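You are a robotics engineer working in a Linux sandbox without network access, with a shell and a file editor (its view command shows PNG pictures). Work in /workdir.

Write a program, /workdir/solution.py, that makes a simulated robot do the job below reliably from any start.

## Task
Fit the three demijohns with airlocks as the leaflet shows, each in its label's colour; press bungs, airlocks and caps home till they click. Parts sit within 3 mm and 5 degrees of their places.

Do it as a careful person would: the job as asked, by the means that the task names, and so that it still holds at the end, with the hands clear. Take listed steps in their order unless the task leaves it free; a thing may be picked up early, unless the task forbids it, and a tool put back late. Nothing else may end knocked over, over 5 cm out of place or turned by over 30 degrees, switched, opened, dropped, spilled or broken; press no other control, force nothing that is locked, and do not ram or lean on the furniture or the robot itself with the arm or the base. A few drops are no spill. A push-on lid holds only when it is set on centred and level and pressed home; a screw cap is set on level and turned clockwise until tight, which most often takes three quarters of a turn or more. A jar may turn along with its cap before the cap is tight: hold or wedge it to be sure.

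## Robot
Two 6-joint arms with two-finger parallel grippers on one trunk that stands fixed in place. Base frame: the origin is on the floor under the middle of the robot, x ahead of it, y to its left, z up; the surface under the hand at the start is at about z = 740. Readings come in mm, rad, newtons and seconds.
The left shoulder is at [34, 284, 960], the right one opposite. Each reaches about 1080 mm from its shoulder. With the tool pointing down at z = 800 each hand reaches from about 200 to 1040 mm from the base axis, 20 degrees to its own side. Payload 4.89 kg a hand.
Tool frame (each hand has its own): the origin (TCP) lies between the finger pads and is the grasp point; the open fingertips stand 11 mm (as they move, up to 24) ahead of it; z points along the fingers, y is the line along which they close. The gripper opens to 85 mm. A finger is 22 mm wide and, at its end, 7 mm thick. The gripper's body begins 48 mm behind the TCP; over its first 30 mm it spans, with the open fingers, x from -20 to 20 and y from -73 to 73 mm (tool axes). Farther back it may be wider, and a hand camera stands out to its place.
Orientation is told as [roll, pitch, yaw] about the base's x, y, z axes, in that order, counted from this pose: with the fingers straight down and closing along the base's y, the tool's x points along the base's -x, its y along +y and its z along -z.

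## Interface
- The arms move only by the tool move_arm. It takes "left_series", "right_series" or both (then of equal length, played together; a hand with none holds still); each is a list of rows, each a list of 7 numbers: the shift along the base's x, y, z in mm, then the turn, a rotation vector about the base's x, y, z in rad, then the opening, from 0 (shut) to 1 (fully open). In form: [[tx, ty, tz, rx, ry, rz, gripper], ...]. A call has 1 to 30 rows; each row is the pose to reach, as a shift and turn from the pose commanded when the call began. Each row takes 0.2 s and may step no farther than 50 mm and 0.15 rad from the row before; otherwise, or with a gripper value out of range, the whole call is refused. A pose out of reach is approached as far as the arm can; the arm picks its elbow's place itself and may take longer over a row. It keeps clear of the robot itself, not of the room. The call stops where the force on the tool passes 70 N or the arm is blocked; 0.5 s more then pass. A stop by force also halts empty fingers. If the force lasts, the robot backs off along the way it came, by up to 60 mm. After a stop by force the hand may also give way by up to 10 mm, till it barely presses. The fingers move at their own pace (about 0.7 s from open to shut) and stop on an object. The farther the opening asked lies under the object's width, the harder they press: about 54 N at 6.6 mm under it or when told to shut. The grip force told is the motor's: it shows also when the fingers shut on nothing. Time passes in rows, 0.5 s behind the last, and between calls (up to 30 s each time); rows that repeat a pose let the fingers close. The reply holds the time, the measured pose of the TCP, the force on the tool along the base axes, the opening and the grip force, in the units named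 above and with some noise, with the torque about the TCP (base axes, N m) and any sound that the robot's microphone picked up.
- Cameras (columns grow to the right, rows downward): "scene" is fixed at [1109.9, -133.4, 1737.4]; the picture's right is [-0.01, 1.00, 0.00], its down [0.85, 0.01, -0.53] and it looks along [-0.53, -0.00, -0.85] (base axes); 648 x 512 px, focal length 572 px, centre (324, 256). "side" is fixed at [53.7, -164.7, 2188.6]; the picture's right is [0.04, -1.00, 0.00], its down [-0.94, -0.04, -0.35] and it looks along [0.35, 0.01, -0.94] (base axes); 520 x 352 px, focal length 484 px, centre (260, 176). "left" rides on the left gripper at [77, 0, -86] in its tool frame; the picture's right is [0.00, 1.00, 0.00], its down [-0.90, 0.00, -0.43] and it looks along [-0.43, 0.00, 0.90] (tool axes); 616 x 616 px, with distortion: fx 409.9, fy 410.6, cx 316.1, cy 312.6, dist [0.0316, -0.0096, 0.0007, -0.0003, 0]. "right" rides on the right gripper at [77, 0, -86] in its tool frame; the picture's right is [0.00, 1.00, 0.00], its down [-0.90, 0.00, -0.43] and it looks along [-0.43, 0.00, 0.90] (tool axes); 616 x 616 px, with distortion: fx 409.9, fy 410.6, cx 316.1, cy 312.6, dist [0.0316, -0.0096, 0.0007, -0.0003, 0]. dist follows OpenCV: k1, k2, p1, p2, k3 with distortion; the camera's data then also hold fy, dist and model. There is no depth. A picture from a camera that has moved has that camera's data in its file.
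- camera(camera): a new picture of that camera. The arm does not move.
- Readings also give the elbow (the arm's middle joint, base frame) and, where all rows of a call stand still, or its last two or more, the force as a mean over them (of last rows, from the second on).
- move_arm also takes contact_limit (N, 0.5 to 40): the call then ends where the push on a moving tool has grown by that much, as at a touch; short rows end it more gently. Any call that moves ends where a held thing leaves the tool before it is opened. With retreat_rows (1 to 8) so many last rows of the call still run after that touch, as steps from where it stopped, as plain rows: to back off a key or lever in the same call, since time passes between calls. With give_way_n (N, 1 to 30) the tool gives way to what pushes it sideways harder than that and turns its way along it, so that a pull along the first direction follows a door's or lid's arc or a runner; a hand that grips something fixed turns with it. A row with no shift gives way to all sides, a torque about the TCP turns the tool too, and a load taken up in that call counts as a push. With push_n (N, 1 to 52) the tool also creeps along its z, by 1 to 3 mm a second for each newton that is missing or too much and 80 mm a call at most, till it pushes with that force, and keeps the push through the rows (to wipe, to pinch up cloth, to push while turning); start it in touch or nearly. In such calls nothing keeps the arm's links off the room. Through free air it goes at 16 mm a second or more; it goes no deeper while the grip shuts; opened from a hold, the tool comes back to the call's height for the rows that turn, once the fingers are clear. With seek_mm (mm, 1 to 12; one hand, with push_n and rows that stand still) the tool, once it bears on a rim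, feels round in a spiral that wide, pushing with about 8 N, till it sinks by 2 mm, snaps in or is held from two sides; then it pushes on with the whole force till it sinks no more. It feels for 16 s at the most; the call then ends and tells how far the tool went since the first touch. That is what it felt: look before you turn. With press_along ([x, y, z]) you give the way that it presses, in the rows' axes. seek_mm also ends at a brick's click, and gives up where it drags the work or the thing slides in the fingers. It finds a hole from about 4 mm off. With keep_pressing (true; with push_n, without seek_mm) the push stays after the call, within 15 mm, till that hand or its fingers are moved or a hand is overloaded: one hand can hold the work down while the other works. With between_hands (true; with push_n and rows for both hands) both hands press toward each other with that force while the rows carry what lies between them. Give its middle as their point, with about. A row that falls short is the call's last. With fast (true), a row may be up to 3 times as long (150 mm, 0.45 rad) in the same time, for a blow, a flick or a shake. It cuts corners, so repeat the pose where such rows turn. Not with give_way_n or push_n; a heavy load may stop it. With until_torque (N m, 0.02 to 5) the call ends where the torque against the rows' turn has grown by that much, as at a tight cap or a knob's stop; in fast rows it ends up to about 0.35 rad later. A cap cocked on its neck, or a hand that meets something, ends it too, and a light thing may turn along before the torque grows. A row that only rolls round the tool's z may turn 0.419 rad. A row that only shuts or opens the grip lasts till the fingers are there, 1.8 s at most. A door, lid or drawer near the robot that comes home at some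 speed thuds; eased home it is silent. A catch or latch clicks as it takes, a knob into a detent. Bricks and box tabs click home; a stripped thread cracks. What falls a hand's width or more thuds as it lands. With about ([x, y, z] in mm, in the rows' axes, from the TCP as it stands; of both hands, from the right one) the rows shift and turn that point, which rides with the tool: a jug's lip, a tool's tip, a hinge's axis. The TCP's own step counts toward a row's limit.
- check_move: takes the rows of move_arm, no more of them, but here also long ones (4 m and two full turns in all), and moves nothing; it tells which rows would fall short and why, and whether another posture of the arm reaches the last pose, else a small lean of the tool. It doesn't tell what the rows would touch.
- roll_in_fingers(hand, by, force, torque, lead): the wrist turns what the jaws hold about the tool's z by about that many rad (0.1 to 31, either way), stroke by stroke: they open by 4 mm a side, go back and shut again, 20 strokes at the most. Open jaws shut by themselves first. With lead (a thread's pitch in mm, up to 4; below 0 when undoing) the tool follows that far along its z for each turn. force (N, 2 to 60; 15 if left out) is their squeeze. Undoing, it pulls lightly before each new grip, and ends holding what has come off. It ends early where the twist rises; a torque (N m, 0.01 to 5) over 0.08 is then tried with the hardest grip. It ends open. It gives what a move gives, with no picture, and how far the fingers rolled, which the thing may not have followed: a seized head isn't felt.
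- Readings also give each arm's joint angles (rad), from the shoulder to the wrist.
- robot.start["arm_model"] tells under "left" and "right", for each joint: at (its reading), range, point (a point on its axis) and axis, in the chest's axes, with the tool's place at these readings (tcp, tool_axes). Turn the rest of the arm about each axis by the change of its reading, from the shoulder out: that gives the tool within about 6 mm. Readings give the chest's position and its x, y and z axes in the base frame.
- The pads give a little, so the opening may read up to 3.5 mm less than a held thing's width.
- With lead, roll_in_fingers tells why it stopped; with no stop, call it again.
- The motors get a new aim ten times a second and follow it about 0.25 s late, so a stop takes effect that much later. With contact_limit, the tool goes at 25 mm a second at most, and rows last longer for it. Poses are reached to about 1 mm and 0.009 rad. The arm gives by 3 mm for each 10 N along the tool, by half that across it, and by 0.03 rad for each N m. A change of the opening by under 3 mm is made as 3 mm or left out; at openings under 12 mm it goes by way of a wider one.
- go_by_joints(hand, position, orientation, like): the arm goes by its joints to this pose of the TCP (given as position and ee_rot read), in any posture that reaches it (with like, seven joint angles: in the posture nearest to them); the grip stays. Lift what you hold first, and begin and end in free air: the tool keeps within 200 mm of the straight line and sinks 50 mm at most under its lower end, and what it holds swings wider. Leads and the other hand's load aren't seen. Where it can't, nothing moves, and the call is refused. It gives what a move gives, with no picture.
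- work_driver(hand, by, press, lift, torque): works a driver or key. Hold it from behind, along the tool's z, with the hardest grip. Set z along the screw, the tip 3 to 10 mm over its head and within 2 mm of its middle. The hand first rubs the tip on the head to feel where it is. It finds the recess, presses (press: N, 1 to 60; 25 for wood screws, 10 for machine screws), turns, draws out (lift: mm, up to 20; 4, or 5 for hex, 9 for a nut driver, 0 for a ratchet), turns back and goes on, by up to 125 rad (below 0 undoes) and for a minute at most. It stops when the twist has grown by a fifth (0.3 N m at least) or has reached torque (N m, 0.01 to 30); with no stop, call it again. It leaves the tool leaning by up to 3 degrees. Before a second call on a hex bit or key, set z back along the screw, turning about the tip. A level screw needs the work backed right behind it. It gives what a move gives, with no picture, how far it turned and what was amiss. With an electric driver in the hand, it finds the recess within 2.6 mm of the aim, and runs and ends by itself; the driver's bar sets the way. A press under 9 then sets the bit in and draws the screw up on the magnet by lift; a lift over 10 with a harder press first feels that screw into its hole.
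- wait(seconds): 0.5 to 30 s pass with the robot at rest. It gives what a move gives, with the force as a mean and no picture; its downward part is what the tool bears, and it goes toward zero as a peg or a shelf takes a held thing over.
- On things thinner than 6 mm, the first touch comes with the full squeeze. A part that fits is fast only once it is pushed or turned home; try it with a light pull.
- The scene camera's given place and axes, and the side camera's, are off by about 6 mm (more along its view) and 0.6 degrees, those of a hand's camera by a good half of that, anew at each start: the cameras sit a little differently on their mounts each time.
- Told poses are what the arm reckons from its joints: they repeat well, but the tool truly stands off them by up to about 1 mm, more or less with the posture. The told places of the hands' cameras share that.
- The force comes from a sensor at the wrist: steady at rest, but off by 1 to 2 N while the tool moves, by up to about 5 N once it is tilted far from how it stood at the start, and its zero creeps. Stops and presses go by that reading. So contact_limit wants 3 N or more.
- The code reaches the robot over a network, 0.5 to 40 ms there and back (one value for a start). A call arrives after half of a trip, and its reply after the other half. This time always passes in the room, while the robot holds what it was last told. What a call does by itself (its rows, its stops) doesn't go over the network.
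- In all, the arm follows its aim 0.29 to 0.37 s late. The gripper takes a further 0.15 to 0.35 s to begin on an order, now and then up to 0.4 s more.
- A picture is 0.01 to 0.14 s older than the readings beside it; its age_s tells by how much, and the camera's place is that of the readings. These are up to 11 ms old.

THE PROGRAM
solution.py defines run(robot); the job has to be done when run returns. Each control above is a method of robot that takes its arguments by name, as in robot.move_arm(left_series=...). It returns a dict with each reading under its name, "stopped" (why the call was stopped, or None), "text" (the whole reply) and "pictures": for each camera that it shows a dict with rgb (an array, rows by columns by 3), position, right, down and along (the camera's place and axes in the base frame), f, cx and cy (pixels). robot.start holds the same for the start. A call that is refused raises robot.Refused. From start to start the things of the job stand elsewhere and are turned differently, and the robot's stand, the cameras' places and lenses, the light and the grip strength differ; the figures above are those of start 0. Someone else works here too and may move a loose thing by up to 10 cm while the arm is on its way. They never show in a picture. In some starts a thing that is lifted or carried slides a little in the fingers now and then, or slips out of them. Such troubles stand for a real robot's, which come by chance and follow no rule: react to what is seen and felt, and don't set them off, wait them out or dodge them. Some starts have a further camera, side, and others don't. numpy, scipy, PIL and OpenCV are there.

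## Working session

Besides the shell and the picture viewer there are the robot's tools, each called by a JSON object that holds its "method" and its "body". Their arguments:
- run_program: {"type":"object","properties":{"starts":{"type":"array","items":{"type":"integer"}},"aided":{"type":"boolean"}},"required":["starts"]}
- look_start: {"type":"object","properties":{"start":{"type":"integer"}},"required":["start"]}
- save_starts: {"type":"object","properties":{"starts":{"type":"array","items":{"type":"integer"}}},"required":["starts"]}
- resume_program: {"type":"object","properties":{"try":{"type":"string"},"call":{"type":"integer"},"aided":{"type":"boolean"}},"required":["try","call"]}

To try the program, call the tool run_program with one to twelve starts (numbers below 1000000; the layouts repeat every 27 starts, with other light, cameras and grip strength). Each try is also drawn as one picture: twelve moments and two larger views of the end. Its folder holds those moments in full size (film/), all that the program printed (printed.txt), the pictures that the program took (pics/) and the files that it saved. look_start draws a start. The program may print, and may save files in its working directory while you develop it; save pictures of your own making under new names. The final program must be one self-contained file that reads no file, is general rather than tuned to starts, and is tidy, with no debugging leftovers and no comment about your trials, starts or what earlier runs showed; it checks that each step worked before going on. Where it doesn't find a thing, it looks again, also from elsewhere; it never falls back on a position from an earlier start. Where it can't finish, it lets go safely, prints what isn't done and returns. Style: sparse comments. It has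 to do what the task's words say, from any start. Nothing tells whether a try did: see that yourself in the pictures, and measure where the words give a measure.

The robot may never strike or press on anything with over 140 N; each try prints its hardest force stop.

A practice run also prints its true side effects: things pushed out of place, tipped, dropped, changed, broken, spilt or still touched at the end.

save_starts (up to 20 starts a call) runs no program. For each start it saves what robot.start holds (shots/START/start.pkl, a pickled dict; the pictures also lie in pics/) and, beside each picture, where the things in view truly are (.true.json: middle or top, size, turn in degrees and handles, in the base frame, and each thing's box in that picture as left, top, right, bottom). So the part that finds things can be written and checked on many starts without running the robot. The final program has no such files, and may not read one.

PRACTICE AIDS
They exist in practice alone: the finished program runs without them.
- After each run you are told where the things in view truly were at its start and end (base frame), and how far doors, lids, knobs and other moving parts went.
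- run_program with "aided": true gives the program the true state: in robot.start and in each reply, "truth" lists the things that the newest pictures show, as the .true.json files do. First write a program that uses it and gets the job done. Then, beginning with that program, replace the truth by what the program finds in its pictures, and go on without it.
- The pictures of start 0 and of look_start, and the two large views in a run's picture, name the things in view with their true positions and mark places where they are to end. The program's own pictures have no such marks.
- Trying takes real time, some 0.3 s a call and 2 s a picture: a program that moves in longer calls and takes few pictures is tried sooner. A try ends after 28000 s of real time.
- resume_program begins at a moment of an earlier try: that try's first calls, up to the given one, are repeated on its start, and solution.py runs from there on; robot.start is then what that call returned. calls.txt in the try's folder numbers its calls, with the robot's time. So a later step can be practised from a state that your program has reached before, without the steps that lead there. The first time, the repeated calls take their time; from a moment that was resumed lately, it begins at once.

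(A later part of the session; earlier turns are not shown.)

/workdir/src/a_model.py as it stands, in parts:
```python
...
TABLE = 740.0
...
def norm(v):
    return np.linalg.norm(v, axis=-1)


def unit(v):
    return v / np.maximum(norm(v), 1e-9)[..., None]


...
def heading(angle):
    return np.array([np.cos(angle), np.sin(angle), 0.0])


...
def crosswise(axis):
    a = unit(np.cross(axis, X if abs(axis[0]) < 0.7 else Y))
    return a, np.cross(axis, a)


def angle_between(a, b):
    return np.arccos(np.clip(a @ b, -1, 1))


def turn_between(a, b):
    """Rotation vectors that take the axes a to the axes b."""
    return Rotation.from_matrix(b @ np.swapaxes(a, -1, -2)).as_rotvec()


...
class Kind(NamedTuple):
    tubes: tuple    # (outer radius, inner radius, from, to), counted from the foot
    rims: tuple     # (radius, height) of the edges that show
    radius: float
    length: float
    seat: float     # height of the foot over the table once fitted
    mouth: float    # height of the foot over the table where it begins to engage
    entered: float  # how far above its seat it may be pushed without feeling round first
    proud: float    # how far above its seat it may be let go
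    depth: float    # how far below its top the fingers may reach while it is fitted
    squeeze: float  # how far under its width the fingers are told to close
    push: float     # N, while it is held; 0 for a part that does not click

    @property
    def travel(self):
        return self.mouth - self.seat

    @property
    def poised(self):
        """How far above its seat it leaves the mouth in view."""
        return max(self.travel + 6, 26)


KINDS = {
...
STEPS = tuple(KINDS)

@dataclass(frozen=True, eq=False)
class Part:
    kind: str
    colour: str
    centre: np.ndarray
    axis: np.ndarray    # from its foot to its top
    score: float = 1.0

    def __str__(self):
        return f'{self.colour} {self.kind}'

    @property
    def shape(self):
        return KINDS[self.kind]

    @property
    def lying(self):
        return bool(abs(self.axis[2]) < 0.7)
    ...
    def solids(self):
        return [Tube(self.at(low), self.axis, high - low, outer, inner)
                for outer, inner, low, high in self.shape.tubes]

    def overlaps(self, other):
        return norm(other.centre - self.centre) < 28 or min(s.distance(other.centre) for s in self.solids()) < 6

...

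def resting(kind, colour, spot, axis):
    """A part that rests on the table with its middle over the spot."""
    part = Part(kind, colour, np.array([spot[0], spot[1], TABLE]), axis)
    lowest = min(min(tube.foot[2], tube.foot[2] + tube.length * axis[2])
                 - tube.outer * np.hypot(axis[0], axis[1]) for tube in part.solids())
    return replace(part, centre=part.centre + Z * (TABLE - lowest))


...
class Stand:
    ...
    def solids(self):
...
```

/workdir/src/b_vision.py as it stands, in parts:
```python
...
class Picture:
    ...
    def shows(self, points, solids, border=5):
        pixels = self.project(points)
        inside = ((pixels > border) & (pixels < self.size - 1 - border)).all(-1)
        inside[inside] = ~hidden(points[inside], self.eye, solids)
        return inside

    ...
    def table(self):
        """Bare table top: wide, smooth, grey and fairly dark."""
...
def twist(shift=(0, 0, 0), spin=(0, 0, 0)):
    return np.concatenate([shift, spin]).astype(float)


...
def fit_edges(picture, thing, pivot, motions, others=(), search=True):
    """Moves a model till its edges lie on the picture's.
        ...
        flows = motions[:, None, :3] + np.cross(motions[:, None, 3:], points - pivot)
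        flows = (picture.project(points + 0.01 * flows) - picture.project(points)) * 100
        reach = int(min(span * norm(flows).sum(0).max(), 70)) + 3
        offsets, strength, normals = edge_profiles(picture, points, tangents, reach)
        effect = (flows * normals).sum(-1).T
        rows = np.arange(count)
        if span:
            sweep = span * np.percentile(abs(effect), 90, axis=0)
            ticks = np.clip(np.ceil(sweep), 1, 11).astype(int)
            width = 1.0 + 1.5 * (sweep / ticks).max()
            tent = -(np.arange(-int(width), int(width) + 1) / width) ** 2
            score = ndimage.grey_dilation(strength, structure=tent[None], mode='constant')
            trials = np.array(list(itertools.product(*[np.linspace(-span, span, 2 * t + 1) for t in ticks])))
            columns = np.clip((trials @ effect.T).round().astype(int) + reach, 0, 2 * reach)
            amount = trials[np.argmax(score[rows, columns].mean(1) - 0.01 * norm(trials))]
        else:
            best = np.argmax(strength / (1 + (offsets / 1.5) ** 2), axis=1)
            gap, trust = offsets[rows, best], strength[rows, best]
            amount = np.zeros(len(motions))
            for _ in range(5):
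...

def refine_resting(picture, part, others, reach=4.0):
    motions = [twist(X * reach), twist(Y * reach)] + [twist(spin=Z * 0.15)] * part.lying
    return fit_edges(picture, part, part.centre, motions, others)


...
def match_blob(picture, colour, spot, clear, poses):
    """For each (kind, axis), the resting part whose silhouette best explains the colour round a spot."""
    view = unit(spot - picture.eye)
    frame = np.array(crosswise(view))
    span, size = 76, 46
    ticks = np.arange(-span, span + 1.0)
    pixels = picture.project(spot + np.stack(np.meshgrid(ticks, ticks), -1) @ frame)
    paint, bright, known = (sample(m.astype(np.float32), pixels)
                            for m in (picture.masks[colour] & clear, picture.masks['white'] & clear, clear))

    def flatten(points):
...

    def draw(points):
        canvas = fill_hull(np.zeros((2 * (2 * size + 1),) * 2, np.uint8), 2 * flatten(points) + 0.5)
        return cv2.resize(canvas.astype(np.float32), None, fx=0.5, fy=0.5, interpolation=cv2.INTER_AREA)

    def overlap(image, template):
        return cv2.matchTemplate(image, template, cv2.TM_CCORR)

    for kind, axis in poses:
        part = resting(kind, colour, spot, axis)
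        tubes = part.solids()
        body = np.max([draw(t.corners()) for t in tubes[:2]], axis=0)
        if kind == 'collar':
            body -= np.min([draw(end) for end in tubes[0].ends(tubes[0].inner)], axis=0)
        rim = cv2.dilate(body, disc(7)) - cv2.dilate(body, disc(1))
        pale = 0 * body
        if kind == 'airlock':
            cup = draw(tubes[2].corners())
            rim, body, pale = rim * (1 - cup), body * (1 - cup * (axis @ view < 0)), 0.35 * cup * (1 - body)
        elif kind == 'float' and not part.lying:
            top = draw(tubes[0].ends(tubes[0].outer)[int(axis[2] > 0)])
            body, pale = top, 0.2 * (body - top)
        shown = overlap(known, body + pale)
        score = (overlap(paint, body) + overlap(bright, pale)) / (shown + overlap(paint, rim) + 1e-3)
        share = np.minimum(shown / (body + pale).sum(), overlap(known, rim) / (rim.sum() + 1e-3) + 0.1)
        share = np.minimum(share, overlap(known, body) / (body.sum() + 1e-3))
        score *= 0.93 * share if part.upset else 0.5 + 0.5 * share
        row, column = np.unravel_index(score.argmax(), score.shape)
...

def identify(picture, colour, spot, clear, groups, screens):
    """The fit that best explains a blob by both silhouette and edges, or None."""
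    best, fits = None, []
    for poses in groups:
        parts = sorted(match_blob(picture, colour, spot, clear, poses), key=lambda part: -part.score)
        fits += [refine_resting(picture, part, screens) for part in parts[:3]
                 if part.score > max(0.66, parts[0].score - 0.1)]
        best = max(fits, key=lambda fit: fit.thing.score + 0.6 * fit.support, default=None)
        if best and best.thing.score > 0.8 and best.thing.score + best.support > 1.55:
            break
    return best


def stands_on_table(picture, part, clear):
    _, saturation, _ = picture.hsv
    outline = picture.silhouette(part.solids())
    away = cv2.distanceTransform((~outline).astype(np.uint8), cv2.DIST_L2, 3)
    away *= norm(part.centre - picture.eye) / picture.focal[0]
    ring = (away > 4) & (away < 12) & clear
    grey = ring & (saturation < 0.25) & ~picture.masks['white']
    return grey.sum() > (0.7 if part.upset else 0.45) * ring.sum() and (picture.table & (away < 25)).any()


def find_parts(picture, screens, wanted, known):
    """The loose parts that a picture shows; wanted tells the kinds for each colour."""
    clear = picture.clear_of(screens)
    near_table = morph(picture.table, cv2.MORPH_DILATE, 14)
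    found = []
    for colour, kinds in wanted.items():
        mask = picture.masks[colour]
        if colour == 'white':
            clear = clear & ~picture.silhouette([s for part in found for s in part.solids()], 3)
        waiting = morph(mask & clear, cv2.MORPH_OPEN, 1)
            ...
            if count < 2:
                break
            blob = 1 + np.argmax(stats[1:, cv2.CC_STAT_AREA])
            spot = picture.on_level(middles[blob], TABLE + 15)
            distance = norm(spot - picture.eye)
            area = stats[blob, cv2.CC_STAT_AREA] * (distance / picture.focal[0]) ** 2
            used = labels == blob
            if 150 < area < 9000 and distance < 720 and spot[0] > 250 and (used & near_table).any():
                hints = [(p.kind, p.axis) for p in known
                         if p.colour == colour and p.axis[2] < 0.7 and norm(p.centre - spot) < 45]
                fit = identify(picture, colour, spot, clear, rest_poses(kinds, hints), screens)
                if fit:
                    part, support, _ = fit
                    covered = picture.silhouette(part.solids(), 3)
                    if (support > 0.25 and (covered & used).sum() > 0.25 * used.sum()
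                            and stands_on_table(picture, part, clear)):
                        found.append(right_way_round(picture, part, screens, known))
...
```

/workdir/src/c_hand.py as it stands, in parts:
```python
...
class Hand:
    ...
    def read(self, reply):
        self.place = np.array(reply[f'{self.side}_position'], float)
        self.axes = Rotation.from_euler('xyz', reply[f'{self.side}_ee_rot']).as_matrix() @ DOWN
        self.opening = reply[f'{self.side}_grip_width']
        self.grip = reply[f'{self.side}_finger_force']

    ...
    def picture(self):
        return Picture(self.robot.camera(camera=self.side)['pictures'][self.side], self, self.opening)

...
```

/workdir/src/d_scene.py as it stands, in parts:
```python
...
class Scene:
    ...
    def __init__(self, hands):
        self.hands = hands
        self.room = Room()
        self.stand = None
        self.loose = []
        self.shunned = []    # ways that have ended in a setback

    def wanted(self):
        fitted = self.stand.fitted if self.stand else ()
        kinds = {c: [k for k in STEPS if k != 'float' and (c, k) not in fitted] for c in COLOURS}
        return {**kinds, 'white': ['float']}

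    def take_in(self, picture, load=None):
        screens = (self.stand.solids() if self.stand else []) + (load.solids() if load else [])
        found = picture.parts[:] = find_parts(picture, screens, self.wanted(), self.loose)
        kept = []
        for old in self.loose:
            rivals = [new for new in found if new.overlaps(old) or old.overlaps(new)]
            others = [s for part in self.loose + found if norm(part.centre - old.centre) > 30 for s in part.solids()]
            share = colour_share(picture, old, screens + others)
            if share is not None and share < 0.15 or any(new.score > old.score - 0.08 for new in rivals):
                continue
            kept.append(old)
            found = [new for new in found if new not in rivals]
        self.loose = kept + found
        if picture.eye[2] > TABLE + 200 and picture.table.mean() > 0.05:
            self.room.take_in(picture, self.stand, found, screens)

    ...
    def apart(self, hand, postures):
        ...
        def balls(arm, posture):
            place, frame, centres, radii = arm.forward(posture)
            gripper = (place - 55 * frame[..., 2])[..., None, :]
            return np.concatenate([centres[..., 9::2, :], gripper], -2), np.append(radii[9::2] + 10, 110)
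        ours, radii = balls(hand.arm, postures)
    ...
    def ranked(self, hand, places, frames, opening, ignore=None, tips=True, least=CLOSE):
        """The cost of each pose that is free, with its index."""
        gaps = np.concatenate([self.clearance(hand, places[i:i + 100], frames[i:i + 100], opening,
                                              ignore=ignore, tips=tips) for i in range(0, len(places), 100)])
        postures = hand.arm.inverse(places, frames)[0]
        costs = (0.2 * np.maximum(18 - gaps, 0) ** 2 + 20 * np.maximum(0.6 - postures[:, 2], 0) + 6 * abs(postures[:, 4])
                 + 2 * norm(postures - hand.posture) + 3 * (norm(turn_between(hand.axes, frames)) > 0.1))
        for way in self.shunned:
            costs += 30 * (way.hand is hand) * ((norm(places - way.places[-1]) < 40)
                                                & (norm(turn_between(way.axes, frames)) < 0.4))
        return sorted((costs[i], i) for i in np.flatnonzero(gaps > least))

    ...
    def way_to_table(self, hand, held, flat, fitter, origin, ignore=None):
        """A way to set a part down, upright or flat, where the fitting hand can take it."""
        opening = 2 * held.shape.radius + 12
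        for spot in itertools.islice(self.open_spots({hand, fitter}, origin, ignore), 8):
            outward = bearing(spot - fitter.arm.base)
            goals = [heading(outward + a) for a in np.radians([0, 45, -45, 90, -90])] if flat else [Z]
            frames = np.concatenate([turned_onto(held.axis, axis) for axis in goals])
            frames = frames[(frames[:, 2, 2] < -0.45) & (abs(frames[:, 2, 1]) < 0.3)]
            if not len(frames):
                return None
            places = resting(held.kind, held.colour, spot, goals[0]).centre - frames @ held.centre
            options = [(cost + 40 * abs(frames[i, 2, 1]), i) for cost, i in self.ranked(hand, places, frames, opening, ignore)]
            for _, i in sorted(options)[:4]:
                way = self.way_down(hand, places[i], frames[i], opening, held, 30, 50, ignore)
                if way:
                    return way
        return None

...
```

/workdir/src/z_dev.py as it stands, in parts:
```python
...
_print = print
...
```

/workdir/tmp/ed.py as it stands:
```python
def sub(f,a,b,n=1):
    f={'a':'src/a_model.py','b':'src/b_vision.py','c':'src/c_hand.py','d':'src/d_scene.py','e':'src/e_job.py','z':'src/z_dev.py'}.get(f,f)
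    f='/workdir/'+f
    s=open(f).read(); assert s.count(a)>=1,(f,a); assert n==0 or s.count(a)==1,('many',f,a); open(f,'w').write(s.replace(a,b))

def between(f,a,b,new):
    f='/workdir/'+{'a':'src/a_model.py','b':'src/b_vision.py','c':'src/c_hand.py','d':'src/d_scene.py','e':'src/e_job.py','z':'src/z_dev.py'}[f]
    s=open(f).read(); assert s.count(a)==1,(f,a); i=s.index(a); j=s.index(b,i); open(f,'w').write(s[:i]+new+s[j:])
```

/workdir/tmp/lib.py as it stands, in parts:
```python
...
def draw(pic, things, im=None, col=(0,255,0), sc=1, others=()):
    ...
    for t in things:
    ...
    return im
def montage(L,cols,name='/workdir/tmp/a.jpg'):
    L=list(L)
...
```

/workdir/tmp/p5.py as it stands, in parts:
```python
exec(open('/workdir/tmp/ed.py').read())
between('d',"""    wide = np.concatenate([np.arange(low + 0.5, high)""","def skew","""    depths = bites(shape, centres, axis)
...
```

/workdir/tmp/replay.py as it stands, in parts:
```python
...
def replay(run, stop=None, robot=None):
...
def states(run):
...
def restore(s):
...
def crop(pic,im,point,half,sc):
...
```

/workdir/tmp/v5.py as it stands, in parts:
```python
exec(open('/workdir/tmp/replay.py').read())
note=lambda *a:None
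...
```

```bash
cd /workdir && cat > tmp/p6.py <<'EOF'
exec(open('/workdir/tmp/ed.py').read())
sub('d',"""np.concatenate([centres[..., 9::2, :], gripper], -2), np.append(radii[9::2] + 10, 110)""","""np.concatenate([centres[..., ::2, :], gripper], -2), np.append(radii[::2] + 10, 110)""")
sub('d',"""            costs += 30 * (way.hand is hand) * ((norm(places - way.places[-1]) < 40)
                                                & (norm(turn_between(way.axes, frames)) < 0.4))
""","""            again = (way.hand is hand) * (norm(places - way.places[-1]) < 40)
            costs += again * (6 + 24 * (norm(turn_between(way.axes, frames)) < 0.4))
""")
sub('a',"""    score: float = 1.0

""","""    score: float = 1.0
    propped: bool = False    # whether it leans or lies on something other than the table

""")
sub('a','''def resting(kind, colour, spot, axis):
    """A part that rests on the table with its middle over the spot."""
    part = Part(kind, colour, np.array([spot[0], spot[1], TABLE]), axis)
    lowest = min(min(tube.foot[2], tube.foot[2] + tube.length * axis[2])
                 - tube.outer * np.hypot(axis[0], axis[1]) for tube in part.solids())
    return replace(part, centre=part.centre + Z * (TABLE - lowest))
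''','')
sub('a',"""    def overlaps(self, other):""",'''    @property
    def altitude(self):
        """The height of its lowest point over the table."""
        return min(min(tube.foot[2], tube.foot[2] + tube.length * self.axis[2]) - tube.outer * norm(self.axis[:2])
                   for tube in self.solids()) - TABLE

    def resting_at(self, spot):
        return replace(self, centre=np.append(spot[:2], self.centre[2] - self.altitude))

    def overlaps(self, other):''')
sub('a',"""

@dataclass(frozen=True, eq=False)
class Stand:""","""@dataclass(frozen=True, eq=False)
class Stand:""")
sub('d',"resting(held.kind, held.colour, spot, goals[0]).centre","replace(held, axis=goals[0]).resting_at(spot).centre")
sub('b',"""            ticks = np.clip(np.ceil(sweep), 1, 11).astype(int)
""","""            ticks = np.clip(np.ceil(sweep), 1, 11).astype(int)
            while np.prod(2 * ticks + 1) > 40000:
                ticks[ticks.argmax()] -= 1
""")
between('b',"def refine_resting(","    view = unit(spot - picture.eye)",'''def refine_resting(picture, part, others):
    motions = [twist(X * 4), twist(Y * 4)]
    if part.propped:
        motions += [twist(unit(part.centre - picture.eye) * 8)] + [twist(spin=0.17 * v) for v in crosswise(part.axis)]
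    elif part.lying:
        motions += [twist(spin=Z * 0.15)]
    return fit_edges(picture, part, part.centre, motions, others)


def rest_poses(colour, kinds, strays):
    """Groups of parts in the poses in which they can rest, likeliest first; strays may rest in any pose."""
    around = [heading(a) for a in np.arange(24) * np.pi / 12]
    anyhow = [heading(2.4 * i) * np.sqrt(1 - z * z) + Z * z for i, z in enumerate(np.linspace(1, -1, 140))]
    groups = [[(kind, Z) for kind in ('collar', 'bung', 'float', 'cap')],
              [('airlock', axis) for axis in around],
              [('airlock', Z), ('airlock', -Z), ('bung', -Z)],
              [(kind, axis) for kind in ('collar', 'float', 'cap') for axis in around[:12]],
              [('bung', unit(axis + Z * 0.48)) for axis in around], [('bung', axis) for axis in around]]
    groups = [[Part(kind, colour, Z, axis) for kind, axis in group if kind in kinds] for group in groups]
    return groups + [[Part(kind, colour, Z, axis, propped=True) for axis in anyhow
                      if axis[2] > -0.1 or kind in ('bung', 'airlock')] for kind in strays]


def match_blob(picture, colour, spot, clear, poses):
    """Each of the posed parts where its silhouette best explains the colour round a spot."""
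''')
sub('b',"""    for kind, axis in poses:
        part = resting(kind, colour, spot, axis)
        tubes = part.solids()
""","""    for pose in poses:
        part = pose.resting_at(spot)
        kind, axis, tubes = part.kind, part.axis, part.solids()
""")
sub('b',"""        elif kind == 'float' and not part.lying:""","""        elif kind == 'float' and not part.lying and not part.propped:""")
between('b',"def identify(","def stands_on_table",'''def identify(picture, colour, spot, clear, groups, screens, doubt):
    """The fit that best explains a blob by both silhouette and edges, or None.

    The first group holds what is known to lie there; in doubt, only that can end the search early.
    """
    best, merit = None, 0.0
    for poses in groups:
        parts = sorted(match_blob(picture, colour, spot, clear, poses), key=lambda part: -part.score)
        for part in parts[:6 if doubt else 3]:
            if part.score > max(0.66, parts[0].score - 0.1):
                fit = refine_resting(picture, part, screens)
                value = part.score + 0.6 * fit.support - 0.07 * part.propped + 0.03 * (poses is groups[0])
                if value > merit and -6 < fit.thing.altitude < 35:
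                    best, merit = fit, value
        if best and best.thing.score > 0.8 and best.thing.score + best.support > 1.55 and (poses is groups[0] or not doubt):
            break
    return best


''')
sub('b','''def find_parts(picture, screens, wanted, known):
    """The loose parts that a picture shows; wanted tells the kinds for each colour."""''','''def find_parts(picture, screens, wanted, known, strays):
    """The loose parts that a picture shows; wanted tells the kinds for each colour, strays the names of fallen parts."""''')
between('b',"                hints = [(p.kind","                if fit:","""                hints = [part for part in known if part.colour == colour and norm(part.centre - spot) < 45]
                fallen = [kind for kind in kinds if f'{colour} {kind}' in strays]
                fit = identify(picture, colour, spot, clear, [hints] + rest_poses(colour, kinds, fallen), screens, bool(fallen))
""")
sub('d',"find_parts(picture, screens, self.wanted(), self.loose)","find_parts(picture, screens, self.wanted(), self.loose, self.strays)")
sub('d',"""        self.shunned = []    # ways""","""        self.strays = set()  # names of parts that have fallen or were not as expected
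        self.shunned = []    # ways""")
EOF
python tmp/p6.py; grep -n "resting(" src/*.py tmp/lib.py; cat > tmp/v6.py <<'EOF'
# v6.py RUN,name,pic,pic.. : detection of a stray in recorded pictures
exec(open('/workdir/tmp/replay.py').read())
note=lambda *a:None
L=[]
for arg in sys.argv[1:]:
  run,name,*pics=arg.split(','); seen=set(); col,kind=name.split('_')
  for s in states(run):
    if str(s['pic']) not in pics or s['pic'] in seen: continue
    seen.add(s['pic'])
    pic,t,st,lo=restore(s); t0=time.time()
    F=find_parts(pic,st.solids(),{col:[k for k in STEPS if (k=='float')==(col=='white') and (col,k) not in st.fitted]},[],{f'{col} {kind}'})
    T=[t for t in s['truth'] if t['name'].endswith(kind) and (kind=='float' or t['name'].startswith(col)) and t['centre'][2]<800]
    for tp in T:
        c=np.array(tp['centre'],float); n=[p for p in F if norm(p.centre-c)<30]
        if tp['tilt']==0 and kind=='float' and n and not n[0].upset and not n[0].propped: continue
        _print(run,s['pic'],f'd{norm(c-pic.eye):.0f}',c,'tilt',tp['tilt'],*[f"-> {p} {p.score:.2f}/{refine_resting(pic,p,st.solids()).support:.2f} err {p.centre-c} tilt {np.degrees(angle_between(p.axis,Z)):.0f} {'P'*p.propped}" for p in n],f'{time.time()-t0:.1f}s')
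        if pic.shows(c[None],[]).all():
            sc=2; im=draw(pic,n,sc=sc); h=int(55*410/norm(c-pic.eye)); im=cv2.resize(crop(pic,im,c,h,sc),(260,260),interpolation=cv2.INTER_AREA); cv2.putText(im,f"{run} {s['pic']}",(4,16),0,.5,(255,255,255),1); L.append(im)
if L: montage(L,min(6,len(L)))
EOF
python tmp/v6.py 15:2,red_bung,53,54,56,59,62 20:9,white_float,87,89,93,97,99,101 20:7,yellow_cap,116,117,118,119,121,124,126,131 20:11,yellow_airlock,59,60,61,62,63,64,65,66,75,76
```

```text
src/b_vision.py:223:def refine_resting(picture, part, others):
src/b_vision.py:302:                fit = refine_resting(picture, part, screens)
src/e_job.py:277:        fit = refine_resting(picture, part, others)
15:2 53 d466 [746.  75. 757.] tilt 64 -> red bung 0.89/0.80 err [ 0.37 -0.03  1.68] tilt 64  1.7s
15:2 54 d315 [746.  75. 757.] tilt 64 -> red bung 0.90/0.74 err [-0.77  2.25  1.68] tilt 64  3.7s
15:2 56 d128 [746.  75. 757.] tilt 64 -> red bung 0.90/0.52 err [ 0.47  5.55 -0.24] tilt 31 P 2.6s
15:2 59 d128 [746.  75. 757.] tilt 64 -> red bung 0.89/0.52 err [ 0.53  5.48 -0.34] tilt 31 P 2.6s
15:2 62 d128 [746.  75. 757.] tilt 64 -> red bung 0.90/0.52 err [ 0.3   5.52 -1.27] tilt 27 P 2.6s
20:9 87 d277 [387.  22. 755.] tilt 0 1.0s
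20:9 87 d510 [790. -94. 755.] tilt 0 1.0s
20:9 87 d365 [ 548. -152.  751.] tilt 90 -> white float 0.97/0.74 err [-2.94  1.72  4.5 ] tilt 0  1.0s
20:9 89 d284 [387.  22. 755.] tilt 0 1.2s
20:9 89 d324 [790. -94. 755.] tilt 0 1.2s
20:9 89 d132 [ 548. -152.  751.] tilt 90 -> white float 0.75/0.70 err [0.82 1.58 0.2 ] tilt 90  1.2s
20:9 93 d219 [387.  22. 755.] tilt 0 1.2s
20:9 93 d339 [790. -94. 755.] tilt 0 1.2s
20:9 93 d134 [ 548. -152.  751.] tilt 90 -> white float 0.73/0.83 err [ 1.95 -0.17  0.2 ] tilt 90  1.2s
20:9 97 d324 [387.  22. 755.] tilt 0 1.1s
20:9 97 d248 [790. -94. 755.] tilt 0 1.1s
20:9 97 d130 [ 548. -152.  751.] tilt 90 -> white float 0.80/0.93 err [-1.99  1.43  0.2 ] tilt 90  1.2s
20:9 99 d277 [387.  22. 755.] tilt 0 1.0s
20:9 99 d512 [790. -94. 755.] tilt 0 1.0s
20:9 99 d365 [ 548. -152.  751.] tilt 90 -> white float 0.95/0.80 err [ 0.55 -1.3  -0.96] tilt 97 P 1.0s
20:9 101 d249 [387.  22. 755.] tilt 0 1.2s
20:9 101 d234 [790. -94. 755.] tilt 0 1.2s
20:9 101 d132 [ 548. -152.  751.] tilt 90 -> white float 0.73/0.71 err [-1.27 -2.14  0.2 ] tilt 90  1.2s
20:7 116 d412 [ 595. -151.  759.] tilt 24 -> yellow cap 0.82/0.70 err [-0.71  0.74 -1.77] tilt 25 P 1.1s
20:7 117 d378 [ 595. -151.  759.] tilt 24 -> yellow cap 0.71/0.53 err [ 1.07  0.16 -0.53] tilt 38 P 1.1s
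20:7 118 d119 [ 595. -151.  759.] tilt 24 0.5s
20:7 119 d354 [ 595. -151.  759.] tilt 24 -> yellow cap 0.76/0.56 err [ 0.53  0.22 -0.55] tilt 29 P 1.1s
20:7 121 d395 [ 595. -151.  759.] tilt 24 -> yellow cap 0.76/0.81 err [-1.05  1.   -2.18] tilt 18 P 1.0s
20:7 124 d396 [ 595. -151.  759.] tilt 24 -> yellow cap 0.73/0.54 err [ 6.05  0.84 -8.5 ] tilt 0  1.1s
20:7 126 d126 [ 595. -151.  759.] tilt 24 0.1s
20:7 131 d307 [ 595. -151.  759.] tilt 24 -> yellow cap 0.75/0.53 err [ 6.43  2.43 -8.5 ] tilt 0  1.1s
20:11 59 d238 [ 622. -239.  774.] tilt 0 0.1s
20:11 60 d515 [ 622. -239.  774.] tilt 0 2.4s
20:11 61 d554 [ 622. -239.  774.] tilt 0 0.1s
20:11 62 d493 [ 622. -239.  774.] tilt 0 1.7s
20:11 63 d541 [ 622. -239.  774.] tilt 0 1.6s
20:11 64 d457 [ 622. -239.  774.] tilt 0 0.1s
20:11 65 d643 [ 622. -239.  774.] tilt 0 0.1s
20:11 66 d526 [ 622. -239.  774.] tilt 0 0.1s
20:11 75 d602 [ 622. -239.  774.] tilt 0 0.1s
20:11 76 d395 [ 622. -239.  774.] tilt 0 0.1s
```

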